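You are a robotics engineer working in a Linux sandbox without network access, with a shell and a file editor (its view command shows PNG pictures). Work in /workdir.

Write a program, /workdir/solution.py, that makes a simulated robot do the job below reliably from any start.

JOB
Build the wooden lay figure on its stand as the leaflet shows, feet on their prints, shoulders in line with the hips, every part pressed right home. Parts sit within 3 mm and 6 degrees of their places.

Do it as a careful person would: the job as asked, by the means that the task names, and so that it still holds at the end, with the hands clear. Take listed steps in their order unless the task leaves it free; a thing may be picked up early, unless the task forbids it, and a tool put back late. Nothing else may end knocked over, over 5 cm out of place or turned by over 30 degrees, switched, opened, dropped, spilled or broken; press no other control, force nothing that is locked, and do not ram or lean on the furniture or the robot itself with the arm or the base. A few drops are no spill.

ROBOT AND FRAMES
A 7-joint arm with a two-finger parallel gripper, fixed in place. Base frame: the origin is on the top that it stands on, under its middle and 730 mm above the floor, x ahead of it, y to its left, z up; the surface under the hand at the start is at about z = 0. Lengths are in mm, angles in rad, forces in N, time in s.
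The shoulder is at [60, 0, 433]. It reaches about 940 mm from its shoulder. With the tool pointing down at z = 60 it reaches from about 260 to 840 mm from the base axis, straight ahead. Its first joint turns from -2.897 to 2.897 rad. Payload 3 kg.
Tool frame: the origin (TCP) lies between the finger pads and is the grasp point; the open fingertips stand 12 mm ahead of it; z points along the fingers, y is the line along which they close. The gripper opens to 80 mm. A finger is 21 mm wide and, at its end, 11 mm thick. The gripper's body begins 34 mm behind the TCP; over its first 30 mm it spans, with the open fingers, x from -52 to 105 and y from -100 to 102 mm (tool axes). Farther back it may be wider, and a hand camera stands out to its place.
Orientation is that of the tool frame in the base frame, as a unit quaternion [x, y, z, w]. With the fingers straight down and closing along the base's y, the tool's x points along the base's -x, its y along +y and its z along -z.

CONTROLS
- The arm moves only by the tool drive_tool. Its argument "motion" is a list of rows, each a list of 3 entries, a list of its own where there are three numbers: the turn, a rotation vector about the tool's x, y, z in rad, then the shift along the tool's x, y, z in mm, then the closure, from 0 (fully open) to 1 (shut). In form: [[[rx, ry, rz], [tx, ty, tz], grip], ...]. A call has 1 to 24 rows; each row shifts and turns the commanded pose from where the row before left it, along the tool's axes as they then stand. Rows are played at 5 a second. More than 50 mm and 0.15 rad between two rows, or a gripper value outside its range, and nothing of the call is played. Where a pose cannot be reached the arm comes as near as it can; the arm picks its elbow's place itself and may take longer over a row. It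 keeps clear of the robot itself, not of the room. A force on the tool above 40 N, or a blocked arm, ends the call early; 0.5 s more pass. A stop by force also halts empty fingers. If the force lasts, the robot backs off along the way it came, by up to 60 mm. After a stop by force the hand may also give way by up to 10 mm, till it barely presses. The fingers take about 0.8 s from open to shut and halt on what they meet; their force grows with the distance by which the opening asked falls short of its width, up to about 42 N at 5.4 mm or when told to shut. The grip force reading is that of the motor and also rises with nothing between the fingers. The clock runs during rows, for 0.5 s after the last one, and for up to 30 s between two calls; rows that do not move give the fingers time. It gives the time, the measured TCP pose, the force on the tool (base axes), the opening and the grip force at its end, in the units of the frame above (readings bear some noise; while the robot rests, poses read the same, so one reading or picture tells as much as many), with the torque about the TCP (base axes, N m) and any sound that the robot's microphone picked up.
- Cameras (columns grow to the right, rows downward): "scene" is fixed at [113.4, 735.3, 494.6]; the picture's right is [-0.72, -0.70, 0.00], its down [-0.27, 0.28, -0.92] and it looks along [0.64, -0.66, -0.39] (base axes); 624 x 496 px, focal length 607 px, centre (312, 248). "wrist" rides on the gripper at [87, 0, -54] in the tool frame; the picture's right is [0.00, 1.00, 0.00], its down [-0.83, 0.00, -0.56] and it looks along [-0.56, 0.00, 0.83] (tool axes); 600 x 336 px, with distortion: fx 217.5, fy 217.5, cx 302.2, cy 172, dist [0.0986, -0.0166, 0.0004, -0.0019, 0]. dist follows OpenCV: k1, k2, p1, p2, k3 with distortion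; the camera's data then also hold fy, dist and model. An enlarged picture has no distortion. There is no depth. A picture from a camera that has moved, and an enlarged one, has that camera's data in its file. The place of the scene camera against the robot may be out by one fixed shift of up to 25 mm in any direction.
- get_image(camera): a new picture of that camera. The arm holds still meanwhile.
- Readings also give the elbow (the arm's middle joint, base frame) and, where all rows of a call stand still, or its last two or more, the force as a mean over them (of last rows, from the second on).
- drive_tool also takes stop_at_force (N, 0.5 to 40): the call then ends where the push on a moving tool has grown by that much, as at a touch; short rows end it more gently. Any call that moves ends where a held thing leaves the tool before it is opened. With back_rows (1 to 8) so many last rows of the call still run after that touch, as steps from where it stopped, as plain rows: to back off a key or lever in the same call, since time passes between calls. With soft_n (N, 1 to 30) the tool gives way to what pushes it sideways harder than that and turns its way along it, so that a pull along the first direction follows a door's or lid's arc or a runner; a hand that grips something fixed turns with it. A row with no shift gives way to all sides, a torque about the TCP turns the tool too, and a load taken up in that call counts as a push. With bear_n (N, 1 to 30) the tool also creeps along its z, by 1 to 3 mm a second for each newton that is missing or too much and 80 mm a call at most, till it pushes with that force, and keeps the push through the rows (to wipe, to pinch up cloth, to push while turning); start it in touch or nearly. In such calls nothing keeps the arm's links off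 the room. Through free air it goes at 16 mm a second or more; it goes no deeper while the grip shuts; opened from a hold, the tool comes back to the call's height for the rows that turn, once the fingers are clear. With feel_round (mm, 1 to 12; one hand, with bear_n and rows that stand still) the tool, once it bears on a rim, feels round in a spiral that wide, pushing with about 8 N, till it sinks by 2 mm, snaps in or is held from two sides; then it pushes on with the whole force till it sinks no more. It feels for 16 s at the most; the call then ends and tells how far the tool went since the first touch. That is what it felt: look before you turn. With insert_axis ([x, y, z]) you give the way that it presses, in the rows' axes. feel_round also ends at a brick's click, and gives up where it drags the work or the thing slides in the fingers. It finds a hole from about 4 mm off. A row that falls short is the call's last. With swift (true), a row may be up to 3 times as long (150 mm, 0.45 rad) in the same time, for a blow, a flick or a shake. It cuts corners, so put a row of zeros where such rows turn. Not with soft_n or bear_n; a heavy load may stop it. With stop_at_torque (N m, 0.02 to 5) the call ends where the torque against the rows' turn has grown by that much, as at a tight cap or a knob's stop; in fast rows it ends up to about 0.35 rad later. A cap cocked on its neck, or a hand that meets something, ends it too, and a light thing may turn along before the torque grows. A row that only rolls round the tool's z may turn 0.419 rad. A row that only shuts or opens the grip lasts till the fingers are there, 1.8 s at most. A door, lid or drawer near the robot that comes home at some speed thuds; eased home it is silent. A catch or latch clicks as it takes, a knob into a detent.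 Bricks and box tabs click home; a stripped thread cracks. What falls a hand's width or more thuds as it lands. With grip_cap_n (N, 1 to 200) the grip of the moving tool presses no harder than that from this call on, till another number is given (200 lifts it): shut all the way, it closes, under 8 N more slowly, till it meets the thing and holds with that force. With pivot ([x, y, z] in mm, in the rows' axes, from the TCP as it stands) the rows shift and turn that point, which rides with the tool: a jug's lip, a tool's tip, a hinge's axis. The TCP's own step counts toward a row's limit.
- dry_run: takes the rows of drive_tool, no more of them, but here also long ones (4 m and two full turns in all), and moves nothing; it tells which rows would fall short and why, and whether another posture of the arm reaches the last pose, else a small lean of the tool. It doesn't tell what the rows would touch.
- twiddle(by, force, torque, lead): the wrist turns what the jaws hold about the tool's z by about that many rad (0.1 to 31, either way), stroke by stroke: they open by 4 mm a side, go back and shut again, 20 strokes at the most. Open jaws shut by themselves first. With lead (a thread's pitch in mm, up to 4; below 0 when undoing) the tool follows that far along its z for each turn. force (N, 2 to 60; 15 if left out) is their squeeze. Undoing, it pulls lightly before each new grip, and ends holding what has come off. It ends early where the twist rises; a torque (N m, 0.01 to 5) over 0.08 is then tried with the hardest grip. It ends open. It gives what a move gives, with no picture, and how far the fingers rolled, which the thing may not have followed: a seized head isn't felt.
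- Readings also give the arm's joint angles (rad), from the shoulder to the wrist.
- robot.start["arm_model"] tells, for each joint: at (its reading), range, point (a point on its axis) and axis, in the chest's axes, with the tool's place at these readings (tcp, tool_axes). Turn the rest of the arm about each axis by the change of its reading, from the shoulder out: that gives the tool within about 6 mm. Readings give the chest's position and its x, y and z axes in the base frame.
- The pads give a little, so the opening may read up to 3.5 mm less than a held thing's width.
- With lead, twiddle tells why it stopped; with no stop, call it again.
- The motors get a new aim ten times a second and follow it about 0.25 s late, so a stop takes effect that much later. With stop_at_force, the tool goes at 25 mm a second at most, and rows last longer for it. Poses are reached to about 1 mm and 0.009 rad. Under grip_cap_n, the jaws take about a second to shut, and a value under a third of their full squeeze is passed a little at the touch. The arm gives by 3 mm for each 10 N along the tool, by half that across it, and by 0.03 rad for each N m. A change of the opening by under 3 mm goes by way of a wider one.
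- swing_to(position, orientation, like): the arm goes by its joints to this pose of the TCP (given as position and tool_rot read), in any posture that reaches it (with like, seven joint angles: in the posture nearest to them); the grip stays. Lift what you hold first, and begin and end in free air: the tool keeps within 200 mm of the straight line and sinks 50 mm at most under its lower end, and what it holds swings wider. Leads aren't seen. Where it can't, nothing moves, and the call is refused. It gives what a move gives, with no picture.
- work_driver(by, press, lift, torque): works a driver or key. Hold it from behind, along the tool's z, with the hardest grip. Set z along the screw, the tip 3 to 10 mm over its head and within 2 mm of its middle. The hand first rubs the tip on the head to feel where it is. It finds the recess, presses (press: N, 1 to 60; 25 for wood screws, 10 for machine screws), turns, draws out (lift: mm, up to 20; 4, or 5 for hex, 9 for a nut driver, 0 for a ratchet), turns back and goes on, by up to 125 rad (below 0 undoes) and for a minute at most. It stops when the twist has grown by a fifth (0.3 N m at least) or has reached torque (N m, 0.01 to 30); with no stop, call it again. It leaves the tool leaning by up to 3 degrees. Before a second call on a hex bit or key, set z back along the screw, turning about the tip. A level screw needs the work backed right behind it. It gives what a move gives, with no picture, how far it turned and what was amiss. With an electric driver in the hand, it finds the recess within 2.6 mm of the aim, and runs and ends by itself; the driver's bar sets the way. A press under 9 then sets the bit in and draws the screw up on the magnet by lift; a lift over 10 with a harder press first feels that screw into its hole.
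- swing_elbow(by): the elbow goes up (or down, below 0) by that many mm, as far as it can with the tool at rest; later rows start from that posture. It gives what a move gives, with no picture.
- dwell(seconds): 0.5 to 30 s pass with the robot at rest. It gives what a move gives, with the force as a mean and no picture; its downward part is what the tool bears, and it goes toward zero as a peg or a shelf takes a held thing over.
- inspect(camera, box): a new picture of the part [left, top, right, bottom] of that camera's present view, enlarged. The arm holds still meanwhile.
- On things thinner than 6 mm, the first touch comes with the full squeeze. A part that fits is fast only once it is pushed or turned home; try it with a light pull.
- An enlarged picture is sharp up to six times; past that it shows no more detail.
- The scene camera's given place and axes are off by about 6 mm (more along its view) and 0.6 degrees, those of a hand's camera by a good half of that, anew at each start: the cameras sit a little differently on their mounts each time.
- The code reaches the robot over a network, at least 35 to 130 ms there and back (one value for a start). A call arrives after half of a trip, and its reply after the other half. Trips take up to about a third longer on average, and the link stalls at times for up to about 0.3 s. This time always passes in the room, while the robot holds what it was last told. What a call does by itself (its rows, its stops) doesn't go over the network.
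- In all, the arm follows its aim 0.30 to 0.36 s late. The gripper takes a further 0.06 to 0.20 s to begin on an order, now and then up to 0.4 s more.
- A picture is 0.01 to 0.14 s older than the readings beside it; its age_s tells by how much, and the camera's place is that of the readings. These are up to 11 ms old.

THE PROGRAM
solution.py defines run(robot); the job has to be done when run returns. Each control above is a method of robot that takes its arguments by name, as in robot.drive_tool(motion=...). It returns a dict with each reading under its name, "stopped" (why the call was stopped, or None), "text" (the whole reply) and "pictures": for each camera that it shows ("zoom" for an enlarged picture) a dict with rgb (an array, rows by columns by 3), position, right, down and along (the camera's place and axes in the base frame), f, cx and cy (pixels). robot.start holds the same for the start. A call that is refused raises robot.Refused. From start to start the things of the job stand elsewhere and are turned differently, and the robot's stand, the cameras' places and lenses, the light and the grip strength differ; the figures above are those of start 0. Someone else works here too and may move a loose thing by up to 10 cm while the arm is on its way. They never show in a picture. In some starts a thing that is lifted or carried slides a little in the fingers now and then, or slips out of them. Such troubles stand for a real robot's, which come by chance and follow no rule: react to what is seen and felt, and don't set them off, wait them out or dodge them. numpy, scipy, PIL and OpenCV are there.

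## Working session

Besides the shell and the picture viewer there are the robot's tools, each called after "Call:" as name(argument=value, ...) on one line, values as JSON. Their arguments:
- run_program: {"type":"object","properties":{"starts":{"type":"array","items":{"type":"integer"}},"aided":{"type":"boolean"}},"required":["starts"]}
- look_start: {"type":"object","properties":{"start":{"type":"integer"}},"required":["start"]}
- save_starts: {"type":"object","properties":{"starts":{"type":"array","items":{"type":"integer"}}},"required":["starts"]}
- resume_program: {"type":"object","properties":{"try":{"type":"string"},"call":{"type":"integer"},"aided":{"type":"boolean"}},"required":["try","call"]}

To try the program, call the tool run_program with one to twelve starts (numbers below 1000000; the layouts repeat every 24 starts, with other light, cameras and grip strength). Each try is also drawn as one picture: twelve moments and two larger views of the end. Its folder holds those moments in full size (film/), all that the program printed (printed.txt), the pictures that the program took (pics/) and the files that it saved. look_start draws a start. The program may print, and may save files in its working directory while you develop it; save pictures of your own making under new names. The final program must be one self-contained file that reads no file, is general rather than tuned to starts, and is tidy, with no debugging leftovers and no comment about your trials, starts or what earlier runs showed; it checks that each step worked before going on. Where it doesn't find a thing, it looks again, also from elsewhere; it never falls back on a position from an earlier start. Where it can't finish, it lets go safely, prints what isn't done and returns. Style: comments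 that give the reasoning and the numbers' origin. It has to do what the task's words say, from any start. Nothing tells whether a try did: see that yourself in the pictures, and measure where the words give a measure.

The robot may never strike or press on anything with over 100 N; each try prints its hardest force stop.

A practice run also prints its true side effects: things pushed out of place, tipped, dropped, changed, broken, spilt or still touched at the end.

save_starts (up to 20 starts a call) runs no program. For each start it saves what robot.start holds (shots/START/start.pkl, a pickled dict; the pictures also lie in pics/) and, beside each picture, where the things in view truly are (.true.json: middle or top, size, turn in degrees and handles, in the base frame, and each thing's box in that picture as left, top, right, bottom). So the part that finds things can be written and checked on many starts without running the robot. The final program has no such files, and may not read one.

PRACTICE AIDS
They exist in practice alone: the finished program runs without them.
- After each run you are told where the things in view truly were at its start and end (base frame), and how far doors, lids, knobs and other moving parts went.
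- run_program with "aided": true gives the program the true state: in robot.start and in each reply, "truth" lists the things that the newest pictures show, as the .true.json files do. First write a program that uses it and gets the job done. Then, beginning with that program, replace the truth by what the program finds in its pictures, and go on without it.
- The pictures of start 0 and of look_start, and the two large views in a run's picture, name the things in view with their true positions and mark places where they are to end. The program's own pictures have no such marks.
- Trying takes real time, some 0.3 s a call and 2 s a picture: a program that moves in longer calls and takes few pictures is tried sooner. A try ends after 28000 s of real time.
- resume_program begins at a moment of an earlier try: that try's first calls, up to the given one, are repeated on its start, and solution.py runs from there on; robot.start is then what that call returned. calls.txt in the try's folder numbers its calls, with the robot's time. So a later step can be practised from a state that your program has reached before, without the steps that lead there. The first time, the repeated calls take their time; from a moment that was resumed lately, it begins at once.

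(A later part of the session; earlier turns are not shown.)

```bash
cd /workdir; cat src/d_robot.py src/e_space.py src/f_find.py
```

```text
# ---------------------------------------------------------------------------
# The robot: its kinematics, its moves and its cameras.
# ---------------------------------------------------------------------------
DOWN = pose(np.diag([-1.0, 1.0, -1.0]))  # fingers down, closing along y
FULLY_OPEN = 80.0
GIVE = 0.35  # mm for each N, of the arm and the figure together
TOUCH = 8.0  # N: well above the readings' noise, and too little to shift the mat


class Trouble(Exception):
    """A step did not work out; whoever catches this has to look again."""


class Kinematics:
    """The arm model of robot.start, for many postures at once."""

    def __init__(self, start):
        model, chest = start["arm_model"], pose(np.transpose(start["chest axes"]), start["chest position"])
        self.zero = np.array(model["at"])
        # The model is good to about 6 mm, so a little of each end of a joint's range is left unused.
        self.low, self.high = (np.array(model["range"]) + [0.05, -0.05]).T
        self.points = apply(chest, model["point"])
        self.axes = unit(np.array(model["axis"]) @ chest[:3, :3].T)
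        self.crosses = np.cross(np.eye(3), self.axes[:, None])
        self.tool = chest @ pose(np.transpose(model["tool_axes"]), model["tcp"])

    def forward(self, q):
        """For each posture: the tool's pose, a point on each joint's axis, and those axes."""
        moved, points, axes = np.tile(np.eye(4), (len(q), 1, 1)), [], []
        for point, axis, cross, angle in zip(self.points, self.axes, self.crosses, (q - self.zero).T[..., None, None]):
            rot = moved[:, :3, :3]
            points.append(rot @ point + moved[:, :3, 3])
            axes.append(rot @ axis)
            moved[:, :3, :3] = rot @ (np.eye(3) + np.sin(angle) * cross + (1 - np.cos(angle)) * (cross @ cross))
            moved[:, :3, 3] = points[-1] - moved[:, :3, :3] @ point
        return moved @ self.tool, np.stack(points, 1), np.stack(axes, 1)

    def guess(self, goals, twist):
        """Elbow up and facing the wrist, the last joint taking up the tool's heading."""
        wrist = goals[:, :3, 3] - 200 * goals[:, :3, 2] - self.points[0]
        facing = np.arctan2(wrist[:, 1], wrist[:, 0])
        roll = facing - np.arctan2(goals[:, 1, 0] + goals[:, 0, 1], goals[:, 0, 0] - goals[:, 1, 1]) + np.pi - twist
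        middle = (self.low[6] + self.high[6]) / 2
        q = np.tile([0, 0.4, 0, 1.9, 0, 0.9, 0], (len(goals), 1)) + np.outer(twist != 0, [0, 0, 0, 0.8, 0, -0.7, 0])
        q[:, 0], q[:, 4], q[:, 6] = facing, twist, (roll - middle + np.pi) % (2 * np.pi) - np.pi + middle
        return q

    def solve(self, goals, seed=None, twist=0.0):
        """Postures for the tool poses, and the strain of each: 0 is easy, 1 is awkward, inf is out of reach.

        They lie near the `seed` posture or, without one, have the forearm rolled by about `twist`.
        """
        goals = np.reshape(goals, (-1, 4, 4))
        twist = np.broadcast_to(twist, len(goals))
        q = self.guess(goals, twist) if seed is None else np.tile(seed, (len(goals), 1))
        for round_ in range(32):
            tools, points, axes = self.forward(q)
            # Lengths are counted in units of 300 mm, about a link, to weigh as much as angles.
            miss = np.c_[(goals - tools)[:, :3, 3] / 300, rotvec(goals[:, :3, :3] @ tools[:, :3, :3].swapaxes(1, 2))]
            rates = np.concatenate([np.cross(axes, tools[:, None, :3, 3] - points) / 300, axes], 2)
            agility = rates.swapaxes(1, 2) @ rates
            if seed is not None and abs(miss).max() < 1e-4:
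                break
            urge = (rates @ miss[..., None])[..., 0]
            rates = rates * ~((q <= self.low) & (urge < 0) | (q >= self.high) & (urge > 0))[..., None]
            # The spare joint keeps the elbow up and the forearm as asked; the last rounds only close the gap.
            wish = np.zeros_like(q)
            if seed is None and round_ < 20:
                wish[:, 2], wish[:, 4] = -0.3 * q[:, 2] * (twist == 0), 0.1 * (twist - q[:, 4])
            rest = miss - (wish[:, None] @ rates)[:, 0]
            damped = rates.swapaxes(1, 2) @ rates + 1e-3 * np.eye(6)
            change = wish + (rates @ np.linalg.solve(damped, rest[..., None]))[..., 0]
            q = np.clip(q + change * np.minimum(1, 0.35 / (abs(change).max(1, keepdims=True) + 1e-9)),
                        self.low, self.high)
        agility = np.sqrt(np.maximum(np.linalg.eigvalsh(agility)[:, 0], 0))
        to_limit = np.minimum(q - self.low, self.high - q).min(1)
        strain = np.clip(1 - agility / 0.3, 0, 1) + 0.7 * np.clip(1 - to_limit / 0.3, 0, 1) + 0.3 * abs(q[:, 2])
        return q, np.where((norm(miss) < 0.003) & (agility > 0.06), strain, np.inf)


def camera_pose(picture):
    u, _, v = np.linalg.svd(np.c_[picture["right"], picture["down"], picture["along"]])
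    return pose(u @ v, picture["position"])


class Robot:
    """The controls, with the latest readings and what is known of the cameras' true places."""

    def __init__(self, controls):
        self.controls, self.lenses = controls, controls.start["pictures"]
        self.kinematics = Kinematics(controls.start)
        self.closure, self.latched = 0.0, 0  # the latter counts the joints' snaps, less their pops
        self.read(controls.start)
        self.given_mount = inv(self.tool) @ camera_pose(self.lenses["wrist"])
        self.mount = self.given_mount
        self.scene_eye = camera_pose(self.lenses["scene"])

    def read(self, reply):
        self.tool = pose(Rotation.from_quat(reply["tool_rot"]).as_matrix(), reply["position"])
        self.q, self.opening = np.array(reply["joint angles"]), reply["grip_width"]
        self.force, self.stopped = np.array(reply["force"]), reply["stopped"]
        self.listen(reply)

    def listen(self, reply):
        sounds = " ".join(line for line in reply["text"].splitlines() if line.startswith("heard"))
        self.latched += sounds.count("snap") - sounds.count("pop")

    def rows_to(self, goal, pace):
        """Rows for a straight move of at most `pace` mm a row. They count from the measured pose."""
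        way, spin = (goal - self.tool)[:3, 3], rotvec(inv(self.tool) @ goal)
        count = int(max(norm(way) / pace, norm(spin) / 0.1)) + 1
        return [[(spin / count).tolist(), (way / count @ (self.tool @ turn(spin * i / count))[:3, :3]).tolist(),
                 self.closure] for i in range(count)]

    def play(self, rows, **options):
        """Play the rows; True if they ran to their end."""
        for first in range(0, len(rows), 24):
            self.read(self.controls.drive_tool(motion=rows[first:first + 24], **options))
            if self.stopped:
                return False
        return True

    def pause(self, count=1):
        return [[[0, 0, 0], [0, 0, 0], self.closure]] * count

    def drive(self, goal, pace=20.0, **options):
        return self.play(self.rows_to(goal, pace) + self.pause(), **options)

    def feel_to(self, goal, pace=5.0):
        """A straight move among things, which stops at a touch."""
        if not self.drive(goal, pace, stop_at_force=TOUCH):
            raise Trouble(f"a move was stopped ({self.stopped})")

    def settle(self, goal, point, within=0.35):
        """A move ends up to 1 mm off. The readings show that, so shift by what a point of the tool still lacks."""
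        for _ in range(4):
            left = apply(goal, point) - apply(self.tool, point)
            if norm(left) < within:
                break
            self.feel_to(shift(*left) @ self.tool)

    def bear(self, push):
        """One step toward a downward push of that many N, giving way to what pushes from the side."""
        way = GIVE * self.force * [0.4, 0.4, 1] - [0, 0, GIVE * push]
        self.drive(shift(*np.maximum(way, -2.2)) @ self.tool, 1.2)

    def open_to(self, width):
        closure = float(np.clip(1 - width / FULLY_OPEN, 0, 1))
        if closure != self.closure:
            self.closure = closure
            self.play(self.pause(3))

    def swing(self, goal, q, origin=None):
        origin = self.q if origin is None else origin
        try:
            self.read(self.controls.swing_to(position=goal[:3, 3].tolist(), like=q.tolist(),
                                             orientation=Rotation.from_matrix(goal[:3, :3]).as_quat().tolist()))
        except self.controls.Refused as refusal:
            if abs(q - origin).max() > 0.3:  # a long arc strays too far from its chord, but its halves don't
                self.swing_joints((origin + q) / 2, origin)
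                self.swing(goal, q, (origin + q) / 2)
            elif self.drive(goal) and norm((goal - self.tool)[:3, 3]) > 5:  # a short one is as good as straight
                raise Trouble(f"the arm refused a swing ({refusal})") from refusal
        if self.stopped:
            raise Trouble(f"a swing was stopped ({self.stopped})")

    def swing_joints(self, q, origin=None):
        self.swing(self.kinematics.forward(q[None])[0][0], q, origin)

    def glide(self, q):
        """Go the way of a swing, but at 100 mm a second, so that a part that slips out isn't flung away."""
        postures = np.linspace(self.q, q, 400)
        tools = self.kinematics.forward(postures)[0]
        steps = inv(tools[:-1]) @ tools[1:]
        run = np.cumsum(np.maximum(norm(steps[:, :3, 3]) / 20, norm(rotvec(steps)) / 0.1))
        marks = np.r_[0, np.searchsorted(run, np.arange(1, run[-1])), len(run)]
        for first in range(0, len(marks) - 1, 16):
            leg = marks[first:first + 17]
            rows = [[rotvec(m).tolist(), m[:3, 3].tolist(), self.closure] for m in inv(tools[leg[:-1]]) @ tools[leg[1:]]]
            if not self.play(rows):
                raise Trouble(f"a carry was stopped ({self.stopped})")
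            if abs(self.q - postures[leg[-1]]).max() > 0.2:  # in rows the arm picks its elbow's place itself
                self.swing_joints(postures[leg[-1]])

    def eye(self, camera):
        return self.tool @ self.mount if camera == "wrist" else self.scene_eye

    def look(self, point=None, half=0.0, camera="wrist"):
        """A picture of `half` mm above and below a point or, without one, of all that the camera sees."""
        lens = self.lenses[camera]
        size = np.array(np.shape(lens["rgb"])[1::-1])
        middle, extent = size / 2, size / 2
        if point is not None:
            local = apply(inv(self.eye(camera)), point)
            flat = local[:2] / max(local[2], 1)
            k1, k2 = lens.get("dist", (0, 0))[:2]
            spread = min(flat @ flat, 2.5)  # that of the wrist picture's corners
            middle = lens["f"] * flat * (1 + k1 * spread + k2 * spread ** 2) + [lens["cx"], lens["cy"]]
            extent = extent * np.clip(half * lens["f"] / max(local[2], 1) / extent[1], 1 / 6, 1)
            middle = np.clip(middle, extent, size - extent)
        corners = np.round(np.r_[middle - extent, middle + extent]).astype(int).tolist()
        reply = self.controls.inspect(camera=camera, box=corners)
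        self.listen(reply)
        picture = reply["pictures"]["zoom"]
        if camera == "wrist":
            # The camera's axes come with more digits than the tool's.
            self.tool = pose((camera_pose(picture) @ inv(self.given_mount))[:3, :3], self.tool[:3, 3])
        return View(camera, picture, self.eye(camera), self.tool, self.opening)


# ---------------------------------------------------------------------------
# Keeping clear of things.
# ---------------------------------------------------------------------------
FAR = 30.0   # clearances are not told apart beyond this
ROOMY = 14.0  # enough for a swing, which may stray some mm from the posture asked for
TIGHT = 2.5  # the least for a straight move: a part's place and the hand's are each good to about 1 mm
LINK = 66.0  # the radius of the arm's links, with half the spacing of the points that they are checked against
LEVERS = np.array([900, 900, 500, 600, 330, 330, 130])  # mm that the hand moves at most for a radian of each joint
CRUISE = TABLE_LEVEL + 100  # swings pass over the tallest loose part (82 mm), in case one has been moved


def box_gaps(x, y, z, boxes):
    """The distance of each point from the nearest of the boxes; 0 inside."""
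    squares = 0
    for along, (low, high) in zip((x, y, z), boxes.T.astype(np.float32)):
        squares = squares + np.maximum(np.maximum(low[:, None] - along, along - high[:, None]), 0) ** 2
    return np.sqrt(squares.min(0))


def gaps_to_hand(x, y, z, opening):
    """For points in the tool frame."""
    gaps = np.minimum(box_gaps(x, abs(y) - np.float32(opening / 2), z, FINGER_BOXES), box_gaps(x, y, z, BULK_BOXES))
    for (_, middle, back), radius in zip(BULK_CENTRES.tolist(), BULK_RADII.tolist()):
        gaps = np.minimum(gaps, np.sqrt(x * x + (y - middle) ** 2 + (z - back) ** 2) - radius)
    return gaps


@cache
def hand_corners(opening):
    """The hand's outermost points, and how far it reaches round each."""
    finger = FINGER_BOXES + [0, opening / 2, 0]
    corners = np.concatenate([grid(*corners.T) for corners in (*finger, *finger * [1, -1, 1], *BULK_BOXES)])
    return np.r_[corners, BULK_CENTRES], np.r_[np.zeros(len(corners)), BULK_RADII]


def on_mat(points, margin=0.0):
    """For points in the bench's frame."""
    within = (points[..., :2] > MAT_LOW - margin) & (points[..., :2] < MAT_HIGH + margin)
    return within[..., 0] & within[..., 1]


class Space:
    """What the robot has to keep clear of: the table, the mat and clouds of points, each with a margin."""

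    def __init__(self, kinematics, bench, clouds):
        self.kinematics, self.to_bench = kinematics, inv(bench)
        points = np.concatenate([points for points, _ in clouds])
        self.columns = np.ascontiguousarray(points.T, np.float32)
        self.margins = np.concatenate([np.full(len(points), margin) for points, margin in clouds])
        self.tree = cKDTree(points)

    def plus(self, points):
        """The same with one more obstacle for the hand, too small to matter to the arm."""
        more = copy(self)
        more.columns = np.hstack([self.columns, np.float32(points.T)])
        more.margins = np.r_[self.margins, np.zeros(len(points))]
        return more

    def height(self, points):
        local = apply(self.to_bench, points)
        return local[..., 2] - np.where(on_mat(local, 1), MAT_LEVEL, TABLE_LEVEL)

    def hand_gap(self, tool, opening):
        back = inv(tool).astype(np.float32)
        x, y, z = back[:3, :3] @ self.columns + back[:3, 3:]
        # All of the hand lies within 120 mm of the tool's axis, and near the fingertips within 70 mm.
        girth = np.where(z < 0, np.float32(120 + FAR), np.float32(70 + FAR))
        near = np.flatnonzero((z < 13 + FAR) & (x * x + y * y < girth * girth))
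        gaps = gaps_to_hand(x[near], y[near], z[near], opening) - self.margins[near]
        corners, radii = hand_corners(opening)
        # Brushing the table does no harm, so it may come nearer than other things.
        return min(gaps.min(initial=FAR), (self.height(apply(tool, corners)) - radii).min() + 1.5)

    def load_gap(self, tool, load):
        """`load` is the skin of a held part in the tool frame."""
        points = apply(tool, load)
        gaps, k = self.tree.query(points, distance_upper_bound=FAR)
        return min((gaps - self.margins[np.minimum(k, len(self.margins) - 1)]).min(), self.height(points).min(), FAR)

    def link_gaps(self, q):
        """The room round the forearm and the wrist, which are taken as balls of LINK mm."""
        _, points, axes = self.kinematics.forward(q)
        shoulder, elbow, wrist, last = points[:, [1, 3, 4, 6]].swapaxes(0, 1)
        last = last + axes[:, 6] * ((wrist - last) * axes[:, 6]).sum(1, keepdims=True)
        balls = [wrist + share * (elbow - wrist) for share in (0, 0.15, 0.3, 0.45, 0.6, 0.8, 1)]
        balls += [b + side * 65 * axes[:, 5] for b in balls[:3] for side in (-1, 1)] + [last, (wrist + last) / 2]
        balls = np.stack(balls, 1)
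        gaps, k = self.tree.query(balls, eps=0.03, distance_upper_bound=LINK + 2 * FAR)
        gaps = np.minimum(gaps - np.r_[self.margins, 0][k], self.height(balls)).min(1) - LINK
        # The robot won't fold its wrist nearer than this to its shoulder, a bar of 170 mm along the second axis.
        for point, least in ((wrist, 150), (wrist + 91 * axes[:, 5], 136), (last - 30 * axes[:, 6], 119)):
            along = np.clip(((point - shoulder) * axes[:, 1]).sum(1, keepdims=True), -85, 85)
            gaps = np.minimum(gaps, norm(point - shoulder - along * axes[:, 1]) - least)
        return np.minimum(gaps, FAR)

    def gap(self, tool, opening, load=None):
        return min(self.hand_gap(tool, opening), FAR if load is None else self.load_gap(tool, load))

    def in_the_open(self, tool, opening, load=None, slack=0.0):
        lowest = min((apply(self.to_bench @ tool, points)[:, 2] - radii).min()
                     for points, radii in [hand_corners(opening)] + ([] if load is None else [(load, 0)]))
        return lowest > CRUISE - slack and self.gap(tool, opening, load) > ROOMY + 2 - slack

    def way_out(self, tool, q, opening, load=None, first=None):
        """The end (pose, posture) of a straight move from a tight place into the open, or None."""
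        back = -tool[:3, 2]
        ways = [back, EZ, back + EZ] + [np.r_[np.cos(a), np.sin(a), up] for up in (3.5, 1.7, 0.7) for a in circle(8)]
        least = min(self.gap(tool, opening, load) - 0.5, 4)
        for way in unit(np.array(ways if first is None else [first] + ways)):
            distance = 3
            while distance < 240:
                end = shift(*way * distance) @ tool
                gap = self.gap(end, opening, load)
                if gap < least:
                    break
                if distance > 25 and gap > ROOMY and self.in_the_open(end, opening, load):
                    postures, strain = self.kinematics.solve([shift(*way * distance / 2) @ tool, end], q)
                    if (np.isfinite(strain).all() and abs(postures - q).max() < 0.9
                            and (self.link_gaps(postures) > [4, ROOMY]).all()):
                        return end, postures[1]
                    break
                distance += np.clip(gap - least, min(distance, 7), 15)
        return None

    def can_swing(self, a, b, opening, load, ends, rooms):
        """The arm keeps to the way less well between its ends, so there it needs more room than it has at those."""
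        postures = np.linspace(a, b, int(abs(b - a) @ LEVERS / 12) + 2)  # checked every 12 mm
        least = np.minimum((rooms + 0.08 * abs(postures[:, None] - ends) @ LEVERS).min(1), FAR - 2)
        if (self.link_gaps(postures) < np.minimum(least, rooms.min())).any():
            return False
        tools = self.kinematics.forward(postures)[0]
        if tools[:, 2, 3].min() < tools[[0, -1], 2, 3].min() - 15:
            return False  # it would sag toward the parts
        order = np.argsort(np.arange(len(tools)) % 5, kind="stable")  # a coarse pass first finds most faults
        return all(self.gap(tools[k], opening, load) >= least[k] for k in order)

    def route(self, start, end, opening, load=None):
        """Postures to swing through from one to another, as low as is clear; None if there is no way."""
        ends = np.array([start, end])
        tools = self.kinematics.forward(ends)[0]
        rooms = np.min([[self.gap(tool, opening, load) for tool in tools], self.link_gaps(ends), [ROOMY] * 2], 0) - 2
        known = {}

        def clear(a, b):
            key = a.tobytes() + b.tobytes()
            if key not in known:
                known[key] = self.can_swing(a, b, opening, load, ends, rooms)
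            return known[key]

        def lifted(k, level):
            goal = shift(0, 0, max(level - tools[k, 2, 3], 0)) @ tools[k]
            change = self.kinematics.solve(goal, ends[k])[0][0] - ends[k]  # the nearest posture will do,
            return ends[k] + change / max(1, abs(change[[0, 2]]).max() / 0.4)  # but not one with the elbow flung out

        if clear(start, end):
            return [end]
        levels = np.arange(tools[:, 2, 3].min() + 45, 520, 45)
        for level in levels:
            up, over = lifted(0, level), lifted(1, level)
            for stops in ([up], [over], [up, over]):
                if all(map(clear, [start] + stops, stops + [end])):
                    return stops + [end]
        # Beside or under something: try detours through postures near the two ends, and high between them.
        chance = np.random.default_rng(0)
        firsts, lasts = [], []
        for _ in range(40):
            for found, home in ((firsts, start), (lasts, end)):
                q = home + chance.normal([0, -0.25, 0, 0, 0, 0, 0], [0.3, 0.25, 0.1, 0.35, 0.3, 0.3, 0.5])
                q = np.clip(q, self.kinematics.low, self.kinematics.high)
                if clear(home, q):
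                    found.append(q)
            for a, b in [(a, b) for a in firsts[-4:] for b in lasts[-4:]]:
                high = (a + b) / 2 - [0, 0.3, 0, 0.2, 0, 0, 0]
                for stops in ([a, b], [a, high, b]):
                    if all(map(clear, stops, stops[1:])):
                        return stops + [end]
        return None


# ---------------------------------------------------------------------------
# Finding things in pictures, without knowing where they are.
# ---------------------------------------------------------------------------
FLAT = (8, 8, 0.05, 0.002, 0.002, 0.2)  # the doubt in the pose of a thing that stands on a known level
FIXED = (0.01, 0.01, 0.01, 1e-5, 1e-5, 1e-5)


def warmth(view):
    """log(red / blue): hardly changed by shade. The table is about 0.45 above the mat, wood 0.7 or more."""
    return np.log((view.smooth[..., 0] + 8) / (view.smooth[..., 2] + 8))


def sample(view, image, points):
    """The image's values where the points show, NaN where they don't."""
    pixels = view.project(points)
    column, row = np.moveaxis(np.clip(np.round(pixels), 0, view.size - 1).astype(int), -1, 0)
    return np.where(view.shows(pixels), image[row, column], np.nan)


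def ring(a, b, z, count=16):
    return np.c_[a * np.cos(circle(count)), b * np.sin(circle(count)), np.full(count, z)]


def nearest_views(views, point, count):
    usable = [v for v in views if v.shows(v.project(point), 5) and not hidden(v, point[None], hand_blockers(v))]
    return sorted(usable, key=lambda view: view.grain(point))[:count]


def best_fit(shape, starts, views, searches, doubt, others=(), **options):
    """Fit from each of the starting poses and keep the best."""
    bodies = [Body(shape, start, doubt, **options) for start in starts]
    for body in bodies:
        fit([body], views, searches, others)
    return max(bodies, key=lambda body: body.support)


def spot_stand(view, around, span):
    """The middle of a warm disc of the stand's size with the cool mat all round it, or None."""
    places = grid(np.arange(-span, span, 7.0) + around[0], np.arange(-span, span, 7.0) + around[1], [-TABLE_LEVEL])
    image = warmth(view)
    # Quartiles, since parts or a finger may cover some of either ring.
    inside = np.percentile(sample(view, image, places[:, None] + ring(48, 48, 0)), 25, axis=1)
    outside = np.percentile(sample(view, image, places[:, None] + ring(82, 82, MAT_LEVEL)), 70, axis=1)
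    rise = np.nan_to_num(inside - outside)
    likely = np.flatnonzero(rise > 0.45)
    if not len(likely):
        return None
    best = places[likely[np.argmax((rise - outside)[likely])]]  # the leaflet's discs have warmer surroundings
    return places[likely][norm(places[likely] - best) < 30].mean(0)


def slide_onto(view, bodies, span):
    """The shift across the view, of up to `span` mm, that lays the most of the bodies' outlines on edges."""
    outlines = [outline_in(view, body, hand_blockers(view))[1:3] for body in bodies]
    pixels, normals = map(np.concatenate, zip(*outlines))
    grain = view.grain(bodies[0].pose[:3, 3])
    # In red, both kinds of wood stand out from the mat. The blur lets outlines count that are 2 mm off.
    red = cv2.GaussianBlur(np.log(view.smooth[..., 0] + 20), (0, 0), 1.5 / grain)
    slopes = np.dstack(np.gradient(red)[::-1]) / grain
    shifts = grid(*[np.arange(-span, span, 1.5)] * 2)
    at = cv2.remap(slopes, np.float32(pixels + shifts[:, None] / grain), None, cv2.INTER_NEAREST)
    return view.eye[:3, :2] @ shifts[np.argmax(np.tanh(abs((at * normals).sum(2)) / 0.08).sum(1))]


def find_leaflet(views, bench):
    """The leaflet's pose, behind the mat where its two dark drawings fit best, or None."""
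    x, y, yaw = grid(np.arange(-280, 281, 8), MAT_LOW[1] - np.arange(0, 140, 7), np.arange(-0.3, 0.31, 0.04)).T
    places = bench @ turn(np.outer(yaw, EZ))
    places[:, :3, 3] = apply(bench, np.c_[x, y, np.full(len(x), TABLE_LEVEL)])
    total = 0
    for middle_x, middle_z, a, b in DRAWINGS:
        on_board = LEAFLET_LEAN @ shift(middle_x, 0, middle_z) @ swing(EZ, EY)
        rings = apply(on_board, np.r_[ring(a - 7, b - 7, 0, 10), ring(a + 7, b + 7, 0, 10)])
        points = rings @ places[:, :3, :3].swapaxes(1, 2) + places[:, None, :3, 3]
        for view in views:
            light = sample(view, np.log(view.smooth.mean(2) + 8), points)
            total = total + np.clip(np.nan_to_num(light[:, 10:] - light[:, :10]), -0.5, 0.5).mean(1)
    board = best_fit(LEAFLET, [places[np.argmax(total)]], views, (10, 5, 3), FLAT)
    return board.pose if board.support > 0.35 else None
```

```bash
cd /workdir; cat src/g_parts.py; 
```

```text
# ---------------------------------------------------------------------------
# Finding the loose parts: which pixels show wood, what volume fits those
# pixels in all the views, and which part in which pose fits that volume.
# ---------------------------------------------------------------------------
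class Part(Body):
    """A piece of the figure. `sure` says whether its kind and pose are beyond doubt."""

    def __init__(self, kind, where, doubt=FIXED, pinch=None):
        """The doubt is in the base's axes about its middle or, if it is held, in the tool's about the `pinch`."""
        pivot = apply(where, SHAPES[kind].centre) if pinch is None else pinch
        super().__init__(SHAPES[kind], where, doubt, pinch is not None, inv(where) @ shift(*pivot))
        self.kind, self.sure, self.likely, self.merit = kind, False, False, 0.0

    def middle(self):
        return apply(self.pose, self.shape.centre)

    def twins(self, count=12):
        """Poses in which it looks just the same."""
        spins = circle(LOOKALIKES.get(self.kind, count))
        if len(spins) == count:  # a round part: begin with its y level, as fingers would close on it
            spins = spins + np.arctan2(self.pose[2, 1], self.pose[2, 0])
        return self.pose @ turn(np.outer(spins, EZ))

    def like(self, other, within):
        """Whether the other is of its kind and has no point more than `within` mm from its place on this one."""
        corners = np.c_[self.shape.corners, np.ones(len(self.shape.corners))].T
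        return self.kind == other.kind and np.linalg.norm((self.twins(36) - other.pose) @ corners, axis=1).max(1).min() < within


def table_edges(views, bench):
    """The table's low and high corner in the bench's frame: beyond its edges the colour changes."""
    table, images = np.array([MAT_LOW - 400.0, MAT_HIGH + 400.0]), [warmth(view) for view in views]
    beyond = np.arange(14, 300, 3)
    for side, axis in ((1, 0), (1, 1), (0, 0)):  # the fourth edge is hidden by the leaflet
        edge = (MAT_LOW, MAT_HIGH)[side][axis] + (2 * side - 1) * beyond
        lines = grid(edge, np.linspace(MAT_LOW[1 - axis], MAT_HIGH[1 - axis], 40), [TABLE_LEVEL])
        lines = apply(bench, lines[:, [axis, 1 - axis, 2]]).reshape(len(beyond), -1, 3)
        colours = np.concatenate([sample(view, image, lines) for view, image in zip(views, images)], 1)
        rise = colours - colours[0]
        changed = (rise > 0.12).sum(1) > 0.6 * np.isfinite(rise).sum(1) + 5
        if changed.any():
            table[side, axis] = edge[np.argmax(changed)]
    return table


def evidence(view, world):
    """For each pixel: up to 1 if it shows loose wood, down to -1 if it shows none, 0 if there is no telling."""
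    pixels, bench, table = np.dstack(np.meshgrid(*map(np.arange, view.size))), world.bench, world.table
    high, low = (apply(inv(bench), view.on_level(pixels, bench[2, 3] + z)) for z in (MAT_LEVEL, TABLE_LEVEL))
    covered, misleading, disc = np.zeros((3, *pixels.shape[:2]), np.uint8)
    for shape, where in hand_blockers(view) + [(b.shape, b.place_in(view)) for b in world.fixtures() + world.in_hand()]:
        for mask in {DISC: [disc], LEAFLET: [misleading], RACK: [covered]}.get(shape, [covered, misleading]):
            view.draw(shape, where, mask=mask)
    covered, misleading, disc = (cv2.dilate(mask, np.ones((5, 5))) > 0 for mask in (covered, misleading, disc))
    desk = ((low[..., :2] > table[0] + 5) & (low[..., :2] < table[1] - 5)).all(-1) & ~misleading
    image, (red, light, blue) = warmth(view), np.moveaxis(view.smooth, 2, 0)
    mat, bare = on_mat(high, -5) & ~covered & ~disc, desk & ~on_mat(high, 12) & ~covered & ~disc
    if (mat | bare).sum() < 3000:
        return np.zeros(image.shape, np.float32)
    plain = np.percentile(image[bare], 30) if bare.sum() > 1500 else np.percentile(image[mat], 30) + 0.38
    # Shade warms the table a little and glare cools it, so its warmth is taken at each brightness.
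    levels = np.arange(0, 256, 10)
    curve = [image[bare & (abs(light - level) < 6)] for level in levels]
    curve = [min(np.percentile(c, 40), plain + 0.12 * (1 - level / 255)) if len(c) > 100 else plain
             for c, level in zip(curve, levels)]
    lead = np.interp(light, [110, 255], [0.38, 0.1])  # wood is that much warmer than an equally bright table
    wood = (image - np.interp(light, levels, curve) - 0.45 * lead) / (0.25 * lead)
    if mat.sum() > 1500:  # on the dark mat, brightness gives away even the wood that glare has bleached
        dark, cool = np.percentile(light[mat], 50), np.percentile(image[mat], 40)
        wood = np.where(mat, np.maximum((image - cool - 0.5) / 0.15, (light - 0.5 * dark - 115) / 25), wood)
    wood[disc] = 0
    if (disc & ~covered).sum() > 500:  # the disc is as warm as the parts, but they are yellower, by about 0.1
        hue = np.percentile(((light - blue) / np.maximum(red - blue, 1))[disc & ~covered], 40)
        wood[disc] = (((light - blue - hue * (red - blue)) / (light + 20) - 0.05) / 0.035)[disc]
    wood = cv2.morphologyEx(np.clip(wood, -1, 1).astype(np.float32), cv2.MORPH_CLOSE, np.ones((5, 5)))  # pins, slots
    return np.where(wood > 0, wood * desk, wood * ~covered * np.where(light > 240, 0.4, 1)).astype(np.float32)


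class Hull:
    """A grid in the bench's frame: near 1 where all the views see wood, near -1 where some see none."""

    CELL = 2.5

    def __init__(self, views, maps, world, low, high):
        self.origin, self.floor = np.array(low, float), world.floor
        count = ((np.array(high) - low) / self.CELL).astype(int) + 1
        sums = np.zeros((*count[::-1], 2), np.float32)
        for view, wood in zip(views, maps):
            both = np.dstack([np.maximum(wood, 0), np.maximum(-wood, 0)])
            lens = np.array([[view.f, 0, view.middle[0]], [0, view.f, view.middle[1]], [0, 0, 1]])
            for k in range(count[2]):
                level = inv(view.eye) @ world.bench @ shift(*self.origin + k * self.CELL * EZ)
                sums[k] += cv2.warpPerspective(both, lens @ (level[:3, [0, 1, 3]] * [self.CELL, self.CELL, 1]),
                                               count[:2].tolist(), flags=cv2.INTER_LINEAR | cv2.WARP_INVERSE_MAP)
        yes, no = sums.T
        # Two views must agree on wood, and one clear sight through a cell outweighs two of wood.
        self.values = np.full(count, -1, np.float32)
        self.values[1:-1, 1:-1, 1:-1] = ((yes - 2.5 * no - 1.2) / (yes + 2.5 * no + 1.2))[1:-1, 1:-1, 1:-1]

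    def at(self, points):
        cells = np.moveaxis(np.round((points - self.origin) / self.CELL).astype(int), -1, 0)
        return self.values.ravel()[np.ravel_multi_index(cells, self.values.shape, mode="clip")]

    def matters(self, blob):
        """A lump of over 0.8 cm3 (the neck has 2.3) that doesn't float."""
        return len(blob) * self.CELL ** 3 > 800 and (blob[:, 2] - self.floor(blob)).min() < 22

    def blobs(self):
        """The points of each lump, the largest first."""
        labels = ndimage.label(self.values > 0.1)[0]
        points, mine = np.argwhere(labels) * self.CELL + self.origin, labels[labels > 0]
        return sorted(filter(self.matters, (points[mine == k] for k in np.unique(mine))), key=len, reverse=True)

    def search(self, shape, lie, blob, chance):
        """The pose, at rest and about as `lie` has it, in which the shape fills the most of the blob: (mm3, pose).

        Each round keeps the best of a few hundred poses and scatters new ones round them.
        """
        core, middle, count = shape.core, shape.core.mean(0), 300
        spins = turn(np.outer(chance.uniform(0, 2 * np.pi, count), EZ))
        rots = (spins @ turn(chance.normal(0, 0.25, (count, 3)) * (chance.random((count, 1)) < 0.5)) @ lie)[:, :3, :3]
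        places = blob[chance.integers(len(blob), size=count)]
        places[::2] = blob.mean(0) + chance.normal(0, 2, (count // 2, 3))
        for scatter in np.geomspace(1, 0.15, 9):
            low = (shape.corners - middle) @ rots.swapaxes(1, 2) + places[:, None]
            places[:, 2] += (self.floor(low) - low[..., 2]).max(1)
            filled = self.at((core - middle) @ rots.swapaxes(1, 2) + places[:, None]).mean(1)
            best = np.argsort(-filled)[:15]
            found = filled[best[0]] * shape.volume, pose(rots[best[0]], places[best[0]]) @ shift(*-middle)
            noise = scatter * chance.normal(size=(count, 6)) * (np.arange(count) >= len(best))[:, None]
            parents = np.resize(best, count)
            rots, places = turn(0.25 * noise[:, 3:])[:, :3, :3] @ rots[parents], places[parents] + 4 * noise[:, :3]
        return found


def lies(kind):
    """The ways in which a part can come to rest."""
    on_back, on_side = turn(np.pi / 2 * EX), turn(np.pi / 2 * EY)
    if kind == "arm":
        return [on_back, inv(on_back), turn(2 * EY), turn(-2 * EY)]
    return [np.eye(4), on_back] + {"foot": [on_side, inv(on_side)], "pelvis": [on_side], "chest": [on_side]}.get(kind, [])


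class Finder:
    """Explains the wood in a set of views, part by part."""

    def __init__(self, views, world):
        self.views, self.world, self.known = views, world, world.fixtures() + world.in_hand()
        self.maps = [evidence(view, world) for view in views]

    def explain(self, part):
        self.known.append(part)
        for view, wood in zip(self.views, self.maps):
            wood[(cv2.dilate(view.draw(part.shape, part.pose), np.ones((3, 3))) > 0) & (wood > 0)] = 0

    def rate(self, kind, where):
        """The part, fitted from a first guess. Its merit grows with the wooden pixels that it accounts for."""
        part = Part(kind, where, (3, 3, 3, 0.15, 0.15, 0.15))
        fit([part], nearest_views(self.views, part.middle(), 6), (4, 2.5, 1.5), self.known)
        inside = np.concatenate([wood[view.draw(part.shape, part.pose, (LIGHT, DARK)) > 0] * view.grain(part.middle())
                                 for view, wood in zip(self.views, self.maps)])
        part.merit = inside.sum() * part.support
        part.likely = part.support > 0.42 and inside.sum() > 0.25 * abs(inside).sum() + 30
        return part

    def readings(self, hull, blob, kinds):
        """The parts and poses that the blob may be, the best first."""
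        guesses = [(*hull.search(SHAPES[kind], lie, blob, self.world.chance), kind) for kind in kinds
                   for lie in lies(kind) if SHAPES[kind].volume < 3.5 * len(blob) * hull.CELL ** 3]
        guesses.sort(key=lambda guess: -guess[0])
        tried = []
        for _, where, kind in guesses[:6]:
            # A hull hardly tells a part's two ends apart, so it is also tried turned round.
            middle = shift(*apply(where, SHAPES[kind].core.mean(0)))
            flips = [HALF_TURN] if kind == "foot" or kind != "arm" and where[2, 2] < 0.7 else []
            for flip in [np.eye(4)] + flips:
                start = Part(kind, self.world.bench @ middle @ flip @ inv(middle) @ where)
                if not any(start.like(other, 3) for other in tried):
                    tried.append(start)
        return sorted((self.rate(start.kind, start.pose) for start in tried), key=lambda part: -part.merit)

    def find(self, wanted, expected, low, high):
        """Parts for the list of kinds, as far as they are found, and the points of the lumps left over."""
        sites, strays = [], []
        for guess in expected:  # these need no search if they are still there
            part = self.rate(guess.kind, guess.pose)
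            if part.likely and part.support > 0.5 and part.like(guess, 6):
                sites.append([part])
                self.explain(part)
        blobs = Hull(self.views, self.maps, self.world, low, high).blobs()
        while blobs:
            blob = blobs.pop(0)
            hull = Hull(self.views, self.maps, self.world, blob.min(0) - 25, blob.max(0) + 25)
            blob = blob[hull.at(blob) > 0.1]  # what the parts found so far leave of it
            if hull.matters(blob):
                site = [part for part in self.readings(hull, blob, sorted(set(wanted))) if part.likely]
                if site:
                    sites.append(site)
                    self.explain(site[0])
                    blobs.append(blob)
                else:
                    strays.append(apply(self.world.bench, blob))
        # The kit is known, so each site gets the kind that suits the whole best.
        choices = [[next((part for part in site if part.kind == kind), None) for kind in wanted] for site in sites]
        worth = np.reshape([[part.merit if part else 0 for part in row] for row in choices], (len(sites), len(wanted)))
        chosen = {i: choices[i][j] for i, j in zip(*linear_sum_assignment(-worth)) if choices[i][j]}
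        for i, part in chosen.items():
            rival = max((other.merit for other in sites[i] if not other.like(part, 5)), default=0)
            part.sure = part.support > 0.6 and rival < 0.8 * part.merit
        strays += [apply(site[0].pose, site[0].shape.skin) for i, site in enumerate(sites) if i not in chosen]
        return list(chosen.values()), strays
```

```bash
cd /workdir; cat src/h_world.py
```

```text
# ---------------------------------------------------------------------------
# What stands where, and how to go and look.
# ---------------------------------------------------------------------------
SCENE_SLACK = {"scene": (1.0, 1.0, 1.0, 1e-3, 1e-3, 1e-3)}  # how far the two cameras may disagree


@cache
def figure_shape(built):
    lofts = [(apply(np.frombuffer(place).reshape(4, 4), rings), stuff)
             for kind, place in built for rings, stuff in SHAPES[kind].lofts]
    return Shape(PRINTS.lofts + DISC.lofts + lofts)


class World:
    def __init__(self, robot):
        self.robot, self.chance = robot, np.random.default_rng(0)
        self.bench = self.stand = self.leaflet = self.held = None
        self.table = np.array([MAT_LOW - 400, MAT_HIGH + 40.0])  # in the bench's frame, till its edges are seen
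        self.built = []    # (kind, home on the stand) of the parts that are on the figure
        self.amiss = None  # (part, home) for one of them that isn't quite home
        self.loose, self.strays, self.scene_aligned = None, [], False
        self.shunned = []  # tool poses at which something went wrong

    def fixtures(self):
        """All but the loose parts, as bodies."""
        return self.surroundings() + [Body(shape, self.stand, FIXED) for shape in (DISC, PRINTS)] + [
            Part(kind, self.stand @ home) for kind, home in self.built]

    def surroundings(self):
        things = ((RACK, self.bench), (PLATE, np.eye(4)), (COLUMNS, np.eye(4)), (LEAFLET, self.leaflet))
        return [Body(shape, where, FIXED) for shape, where in things if where is not None]

    def in_hand(self):
        return [self.held] if self.held else []

    def floor(self, points):
        """The level of the disc, the mat or the table under points in the bench's frame."""
        on_disc = norm((points - apply(inv(self.bench), self.stand[:3, 3]))[..., :2]) < 57
        return np.where(on_disc, 0, np.where(on_mat(points), MAT_LEVEL, TABLE_LEVEL))

    def space(self, without=()):
        # Big things are sampled more coarsely and get a margin for that. From its columns the robot keeps 20 mm.
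        margins = {DISC: 1.0, RACK: 1.0, PLATE: 3.0, COLUMNS: 19.0, LEAFLET: 7.0}
        bodies = [b for b in self.fixtures() + (self.loose or []) if b not in without]
        clouds = [(apply(b.pose, b.shape.skin), margins.get(b.shape, 0.0)) for b in bodies]
        clouds += [(apply(self.bench, np.r_[MAT_RIM, STUDS.skin]), -1.0)] + [(points, 2.0) for points in self.strays]
        if self.leaflet is None:  # it may stand anywhere behind the mat
            wall = apply(LEAFLET_LEAN, grid(np.arange(-500, 501, 12), [0], np.arange(0, 310, 12)))
            clouds.append((apply(self.bench, wall + [0, MAT_LOW[1] - 5, TABLE_LEVEL]), 7.0))
        if self.loose is None:  # so may the parts, up to the height of the arms on their rack
            lid = grid(np.arange(-420, 421, 14), np.arange(-260, 261, 14), [RACK_TOP[2, 3] + 10])
            clouds.append((apply(self.bench, lid), 7.0))
        # The room is unknown beyond the leaflet's back and the table's far end: keep out of there.
        heights = np.arange(0, 600, 20)
        fence = np.r_[grid(np.arange(-500, 501, 20), [MAT_LOW[1] - 270], heights),
                      grid([MAT_HIGH[0] + 170], np.arange(-420, 301, 20), heights)]
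        return Space(self.robot.kinematics, self.bench, clouds + [(apply(self.bench, fence), 10.0)])

    def load(self):
        return None if self.held is None else apply(self.held.pose, self.held.shape.sparse_skin)

    def step_clear(self, space, first=None):
        """Move straight out into the open, unless the hand is there already."""
        robot = self.robot
        if not space.in_the_open(robot.tool, robot.opening, self.load(), slack=4):
            out = space.way_out(robot.tool, robot.q, robot.opening, self.load(), first)
            goal = out[0] if out else shift(*(40 * unit(EZ - robot.tool[:3, 2]))) @ robot.tool
            if not robot.drive(goal, 10):
                raise Trouble(f"the way out was stopped ({robot.stopped})")

    def travel(self, space, goal, q):
        robot = self.robot
        self.step_clear(space)
        stops = space.route(robot.q, q, robot.opening, self.load())
        if stops is None:
            raise Trouble("there is no clear way for the arm")
        for stop in stops:
            if self.held:
                robot.glide(stop)
            elif stop is not stops[-1]:
                robot.swing_joints(stop)
        robot.swing(goal, q)

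    def viewpoints(self, space, targets, distance, blockers):
        """Random clear poses that aim the wrist camera at a target: (pose, posture, cost, targets in sight)."""
        robot, count = self.robot, 320
        aims = targets[self.chance.integers(len(targets), size=count)]
        # Far out the tool has to lean outward, and close in toward the base, to be within reach.
        outward = np.cross(unit(aims * [1, 1, 0]), EZ) * np.interp(norm(aims[:, :2]), [200, 400, 700, 900],
                                                                   [-0.4, 0, 0, 0.5])[:, None]
        lean = outward + self.chance.normal(0, [0.25, 0.25, 0], (count, 3))
        tools = turn(lean) @ turn(np.outer(self.chance.uniform(0, 2 * np.pi, count), EZ)) @ DOWN
        sights = unit(self.chance.uniform([-0.4, -0.45, 1], [0.4, 0.25, 1], (count, 3)))  # above the fingers
        reach = apply(robot.mount, sights * distance * self.chance.uniform(0.9, 1.25, (count, 1)))
        tools[:, :3, 3] = aims - (tools[:, :3, :3] @ reach[..., None])[..., 0]
        postures, strain = robot.kinematics.solve(tools)
        found = []
        for k in np.flatnonzero(np.isfinite(strain) & (space.link_gaps(postures) > ROOMY + 5)):
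            if not space.in_the_open(tools[k], robot.opening, self.load(), slack=-3):
                continue
            view = View("wrist", robot.lenses["wrist"], tools[k] @ robot.mount, tools[k], robot.opening)
            seen = view.shows(view.project(targets), 12)
            held = [(part.shape, part.place_in(view)) for part in self.in_hand()]
            seen[seen] = ~hidden(view, targets[seen], hand_blockers(view) + held + blockers)
            found.append((tools[k], postures[k], strain[k] + norm(lean[k]), seen))
        return found

    def look_round(self, targets, distance, count, half=None, on_table=True, calibrating=False):
        """Pictures of the targets from `count` places, chosen to tell the most about where they are."""
        robot, space = self.robot, self.space()
        self.step_clear(space)
        blockers = [(b.shape, b.pose) for b in self.fixtures() + (self.loose or [])]
        options = []
        for tool, q, cost, seen in self.viewpoints(space, targets, distance, blockers):
            eye = tool @ robot.mount
            rays = targets - eye[:3, 3]
            if on_table:  # against the wooden floor a part hardly shows
                worth = seen * np.where(self.over_table(eye[:3, 3], rays), 1, 0.15)
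            else:
                worth = seen * 1.0
            # How the picture of each target moves with the target, and with the camera on its mount.
            across = (np.eye(3) - unit(rays)[:, None] * unit(rays)[..., None]) * (
                worth * distance / norm(rays))[:, None, None]
            if calibrating:
                turning = np.cross(rays[:, None], eye[:3, :3].T).swapaxes(1, 2) / distance
                across = np.concatenate([across, across @ eye[:3, :3], across @ turning], 2)
            options.append((tool, q, cost, across.swapaxes(1, 2) @ across))
        chosen, known = [], 0.02 * np.eye(9 if calibrating else 3)
        for _ in range(min(count, len(options))):
            visited = [robot.q] + [option[1] for option in chosen]
            gains = [np.linalg.slogdet(known + info)[1].mean() - 0.1 * cost - 0.03 * abs(q - visited).max(1).min()
                     for _, q, cost, info in options]
            chosen.append(options.pop(int(np.argmax(gains))))
            known = known + chosen[-1][3]
        views = []
        while chosen:
            tool, q, _, _ = chosen.pop(int(np.argmin([abs(option[1] - robot.q).sum() for option in chosen])))
            try:
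                self.travel(space, tool, q)
            except Trouble:
                if robot.stopped:
                    raise
                continue  # the other pictures will have to do
            views.append(robot.look(None if half is None else targets.mean(0), half))
        if not views:
            raise Trouble("there is no place to look from")
        return views

    def over_table(self, eye, rays):
        """Which rays end on the table."""
        ends = eye + rays * (self.bench[2, 3] + TABLE_LEVEL - eye[2]) / np.minimum(rays[..., 2:], -1e-3)
        local = apply(inv(self.bench), ends)[..., :2]
        return ((local > self.table[0]) & (local < self.table[1])).all(-1)

    def figure(self, doubt, count=None):
        """The stand and the first `count` of the parts built on it, as one body."""
        built = tuple((kind, home.tobytes()) for kind, home in self.built[:count])
        return Body(figure_shape(built), self.stand, doubt)

    def find_stand(self):
        """Look for the stand from where the hand is; failing that, from higher up and facing other ways."""
        robot = self.robot
        for roll in (None, None, -0.8, -2.4, 0.8, -3.3, 1.8):
            if roll is not None:
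                robot.swing_joints(np.r_[robot.q[:6], roll])
            middle = spot_stand(robot.look(), robot.tool[:3, 3], 650)
            if middle is not None:
                views = [robot.look(middle, 75)]
                disc = best_fit(DISC, [shift(*middle)], views, (12, 6, 3), FLAT)
                stand = best_fit(PRINTS, [shift(*disc.pose[:3, 3]) @ turn(a * EZ) for a in circle(18)], views,
                                 (4, 2, 1), (2, 2, *FLAT[2:]))
                if stand.support > 0.45:
                    self.bench = self.stand = stand.pose
                    return
            if robot.tool[2, 3] < 400:
                robot.drive(shift(0, 0, 420 - robot.tool[2, 3]) @ robot.tool, 40)
        raise Trouble("the stand is nowhere to be seen")

    def calibrate_wrist(self):
        """Find the camera's true place on the hand from pictures of the stand's prints."""
        views = self.look_round(self.bench[None, :3, 3] + [0, 0, 10], 205, 6, half=55, calibrating=True)
        stand = self.figure((8, 8, 2, 0.003, 0.003, 0.05))
        first = fit([stand], views, (9, 5), cameras={"wrist": (4, 4, 4, 0.01, 0.01, 0.01)})["wrist"]
        stand.shape = PRINTS
        second = fit([stand], views, (3, 1.5, 0.8, 0.5), cameras={"wrist": (3, 3, 3, 0.01, 0.01, 0.01)})["wrist"]
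        if stand.support < 0.55:
            raise Trouble("the stand's prints don't fit the pictures")
        self.robot.mount = self.robot.mount @ first @ second
        self.bench = self.stand = levelled(stand.pose)

    def find_leaflet(self):
        wall = apply(LEAFLET_LEAN, grid(np.arange(-320, 321, 80), [0], [50, 220])) + [0, MAT_LOW[1] - 45, TABLE_LEVEL]
        self.leaflet = find_leaflet(self.look_round(apply(self.bench, wall), 380, 3, on_table=False), self.bench)

    def wanted(self):
        """The kinds of the parts that should be lying about."""
        kinds = [kind for kind, homes in STEPS for _ in homes]
        for kind in [kind for kind, _ in self.built] + [part.kind for part in self.in_hand()]:
            kinds.remove(kind)
        return kinds

    def survey(self):
        """Find all the loose parts: from all round, then from nearby where in doubt."""
        for reach in (45, 160):  # how far beyond the mat to search
            low, high = np.maximum(MAT_LOW - reach, self.table[0]), np.minimum(MAT_HIGH + reach, self.table[1])
            targets = apply(self.bench, grid(*map(np.arange, low, high, (40, 40)), [TABLE_LEVEL + 20]))
            covered = [b.shape.inside(apply(inv(b.pose), targets), 5) for b in self.fixtures()]
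            views = self.look_round(targets[~np.any(covered, 0)], 280, 10)
            self.check_bench(views)
            self.table = table_edges(views, self.bench)
            if self.built:
                views += self.review()
            region = np.r_[low - 60, TABLE_LEVEL - 3], np.r_[high + 60, RACK_TOP[2, 3]]
            self.identify(views, region)
            doubts = [part.middle() for part in self.loose if not part.sure]
            if len(self.loose) < len(self.wanted()):
                doubts += [points.mean(0) for points in self.strays[:4]]
            for point in doubts:
                views += self.look_round(point[None], 200, 3, half=60)
            if doubts:
                self.identify(views, region)
            if len(self.loose) == len(self.wanted()):
                return

    def identify(self, views, region):
        (kind, homes), wanted = self.due(), self.wanted()
        expected = [part for part in self.loose or [] if part.sure and part.kind != "arm"]
        expected += [Part("arm", self.bench @ slot) for slot in RACK_SLOTS]
        expected += [Part(kind, self.stand @ home @ shift(0, 0, 2)) for home in homes]  # it may have fallen onto its pin
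        self.loose, self.strays = Finder(views, self).find(wanted, [p for p in expected if p.kind in wanted], *region)
        for part, home in itertools.product(list(self.loose), homes):
            if part.kind == kind and self.is_on(part, home):
                self.loose.remove(part)
                self.built.append((kind, home))
                self.amiss = part, home

    def is_on(self, part, home):
        """Whether at least 3 mm of the pin or peg is in its hole."""
        local = inv(self.stand @ home) @ part.pose
        return norm(local[:2, 3]) < 3 and -3 < local[2, 3] < PIN_LENGTH - 3 and local[2, 2] > 0.95

    def check_bench(self, views):
        """The bench and the stand are loose too: measure them anew, and search for the stand if it has gone."""
        others = self.surroundings() + self.in_hand()
        figure = self.figure(FLAT)
        fit([figure], views, (8, 4, 2), others)
        for view in views:
            middle = spot_stand(view, self.stand[:3, 3], 130) if figure.support < 0.55 else None
            if middle is not None:
                starts = [shift(*middle[:2], self.stand[2, 3]) @ turn(a * EZ) @ turn(heading(self.stand) * EZ)
                          for a in np.linspace(-1.3, 1.3, 7)]
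                figure = best_fit(figure.shape, [figure.pose] + starts, nearest_views(views, middle, 5),
                                  (10, 5, 3, 2), FLAT, others)
        if figure.support < 0.35:
            raise Trouble("the stand isn't to be seen")
        carried = figure.pose @ inv(self.stand) @ self.bench
        bench = best_fit(Shape(MAT.lofts + RACK.lofts, gap=2), [self.bench, carried], views, (10, 5, 2.5), FLAT)
        self.stand = levelled(figure.pose)
        if bench.support > 0.45:
            self.bench = levelled(bench.pose)

    def review(self):
        """Look the whole figure over and judge each of its parts. Returns the wrist camera's views."""
        top = max(home[2, 3] + HEIGHT.get(kind, 0) for kind, home in self.built)
        targets = apply(self.stand, np.concatenate([ring(35, 35, z, 6) for z in np.linspace(10, top, 4)]))
        views = self.look_round(targets, 200 + top / 4, 3, half=top / 2 + 45, on_table=False)
        heights = np.arange(35, top + 35, 90) if self.scene_aligned else []
        sides = [self.robot.look(apply(self.stand, z * EZ), 58, "scene") for z in heights]
        self.judge(views + sides, 0)
        if self.amiss:  # make sure from nearer, before handling the figure again
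            part, home = self.amiss
            near = self.look_round(part.middle() + ring(30, 30, 0, 6), 190, 3, part.shape.radius + 25, on_table=False)
            self.judge(views + sides + near, 0)
            if self.amiss and self.amiss[1] is not home:
                self.amiss = None
        return views

    def judge(self, views, first):
        """Fit the built parts from the `first` on, each by itself. Strike off those that are gone; note one amiss."""
        base, entries = self.figure((1.5, 1.5, 0.7, 0.002, 0.002, 0.01), first), self.built[first:]
        parts = [Part(kind, self.stand @ home, (1.5, 1.5, 3, 0.02, 0.02, 0.1 if kind in LOOKALIKES else 1e-4))
                 for kind, home in entries]
        fit([base] + parts, views, (5, 2.5, 1.5, 1), self.surroundings() + self.loose + self.in_hand(), SCENE_SLACK)
        self.built, self.amiss = self.built[:first], None
        for part, (kind, home) in zip(parts, entries):
            # A part that is hard to make out must still be there if it bears one that is plain to see.
            bears = kind != "arm" and any(other.support > 0.5 and place[2, 3] > home[2, 3] and abs(place - home)[0, 3] < 20
                                          for other, (_, place) in zip(parts, entries))
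            if part.support > 0.35 or part.seen < 25 or bears:
                self.built.append((kind, home))
                off = unstep(inv(base.pose @ home) @ part.pose)
                # Three quarters of the job's 3 mm and 6 degrees; the rest is left for the measurement's error.
                if not self.amiss and part.support > 0.45 and (norm(off[:3]) > 2.25 or norm(off[3:]) > np.radians(4.5)):
                    self.amiss = part, home
        return parts, base

    def align_scene(self):
        """Find the scene camera's true place from the things that the wrist camera has measured."""
        robot = self.robot
        views = [robot.look(camera="scene"), robot.look(self.stand[:3, 3], 170, "scene")]
        things = [self.figure(FIXED), Body(MAT, self.bench, FIXED), Body(RACK, self.bench, FIXED)]
        things += [Part(part.kind, part.pose, (0.4, 0.4, 0.4, 1e-5, 1e-5, 1e-5)) for part in self.loose if part.sure]
        slide = slide_onto(views[1], things, 55)  # 25 mm, 6 mm more and 0.6 degrees, the last two taken twice
        for view in views:
            view.eye = shift(*-slide) @ view.eye
        fit(things, views, (9, 6, 4, 2.5, 1.5), cameras={"scene": (25, 25, 25, 0.015, 0.015, 0.015)})
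        self.scene_aligned = np.median([thing.support for thing in things if thing.seen > 20] or [0]) > 0.45
        if self.scene_aligned:
            robot.scene_eye = views[0].eye

    def close_views(self, point, half):
        """Enlarged pictures from where the hand is, and from the side if the scene camera can be trusted."""
        cameras = ["wrist", "scene"] if self.scene_aligned else ["wrist"]
        return [self.robot.look(point, half, camera) for camera in cameras]

    def check_parts(self):
        """Someone may have moved a part: its outline then frames the bare mat."""
        view = self.robot.look()
        wood = evidence(view, self)
        for part in self.loose:
            inside = wood[view.draw(part.shape, part.pose, (LIGHT, DARK)) > 0]
            if inside.sum() < -0.4 * len(inside) - 15:
                raise Trouble(f"a {part.kind} is no longer where it was")

    def refit(self, part):
        """A resting part, measured again from close by."""
        seen = Part(part.kind, part.pose, (3, 3, 0.5, 0.03, 0.03, 0.1))
        others = self.fixtures() + [other for other in self.loose if other is not part]
        fit([seen], [self.robot.look(part.middle(), part.shape.radius + 15)], (3, 1.5, 0.8), others)
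        if seen.support < 0.4 or not seen.like(part, 3.5):
            raise Trouble(f"the {part.kind} isn't as it was seen")
        return seen

    def due(self):
        """The kind of part that the leaflet asks for next, and its free places."""
        for kind, homes in STEPS:
            free = [home for home in homes if not any(home is taken for _, taken in self.built)]
            if free:
                return kind, free
        return None, []
```

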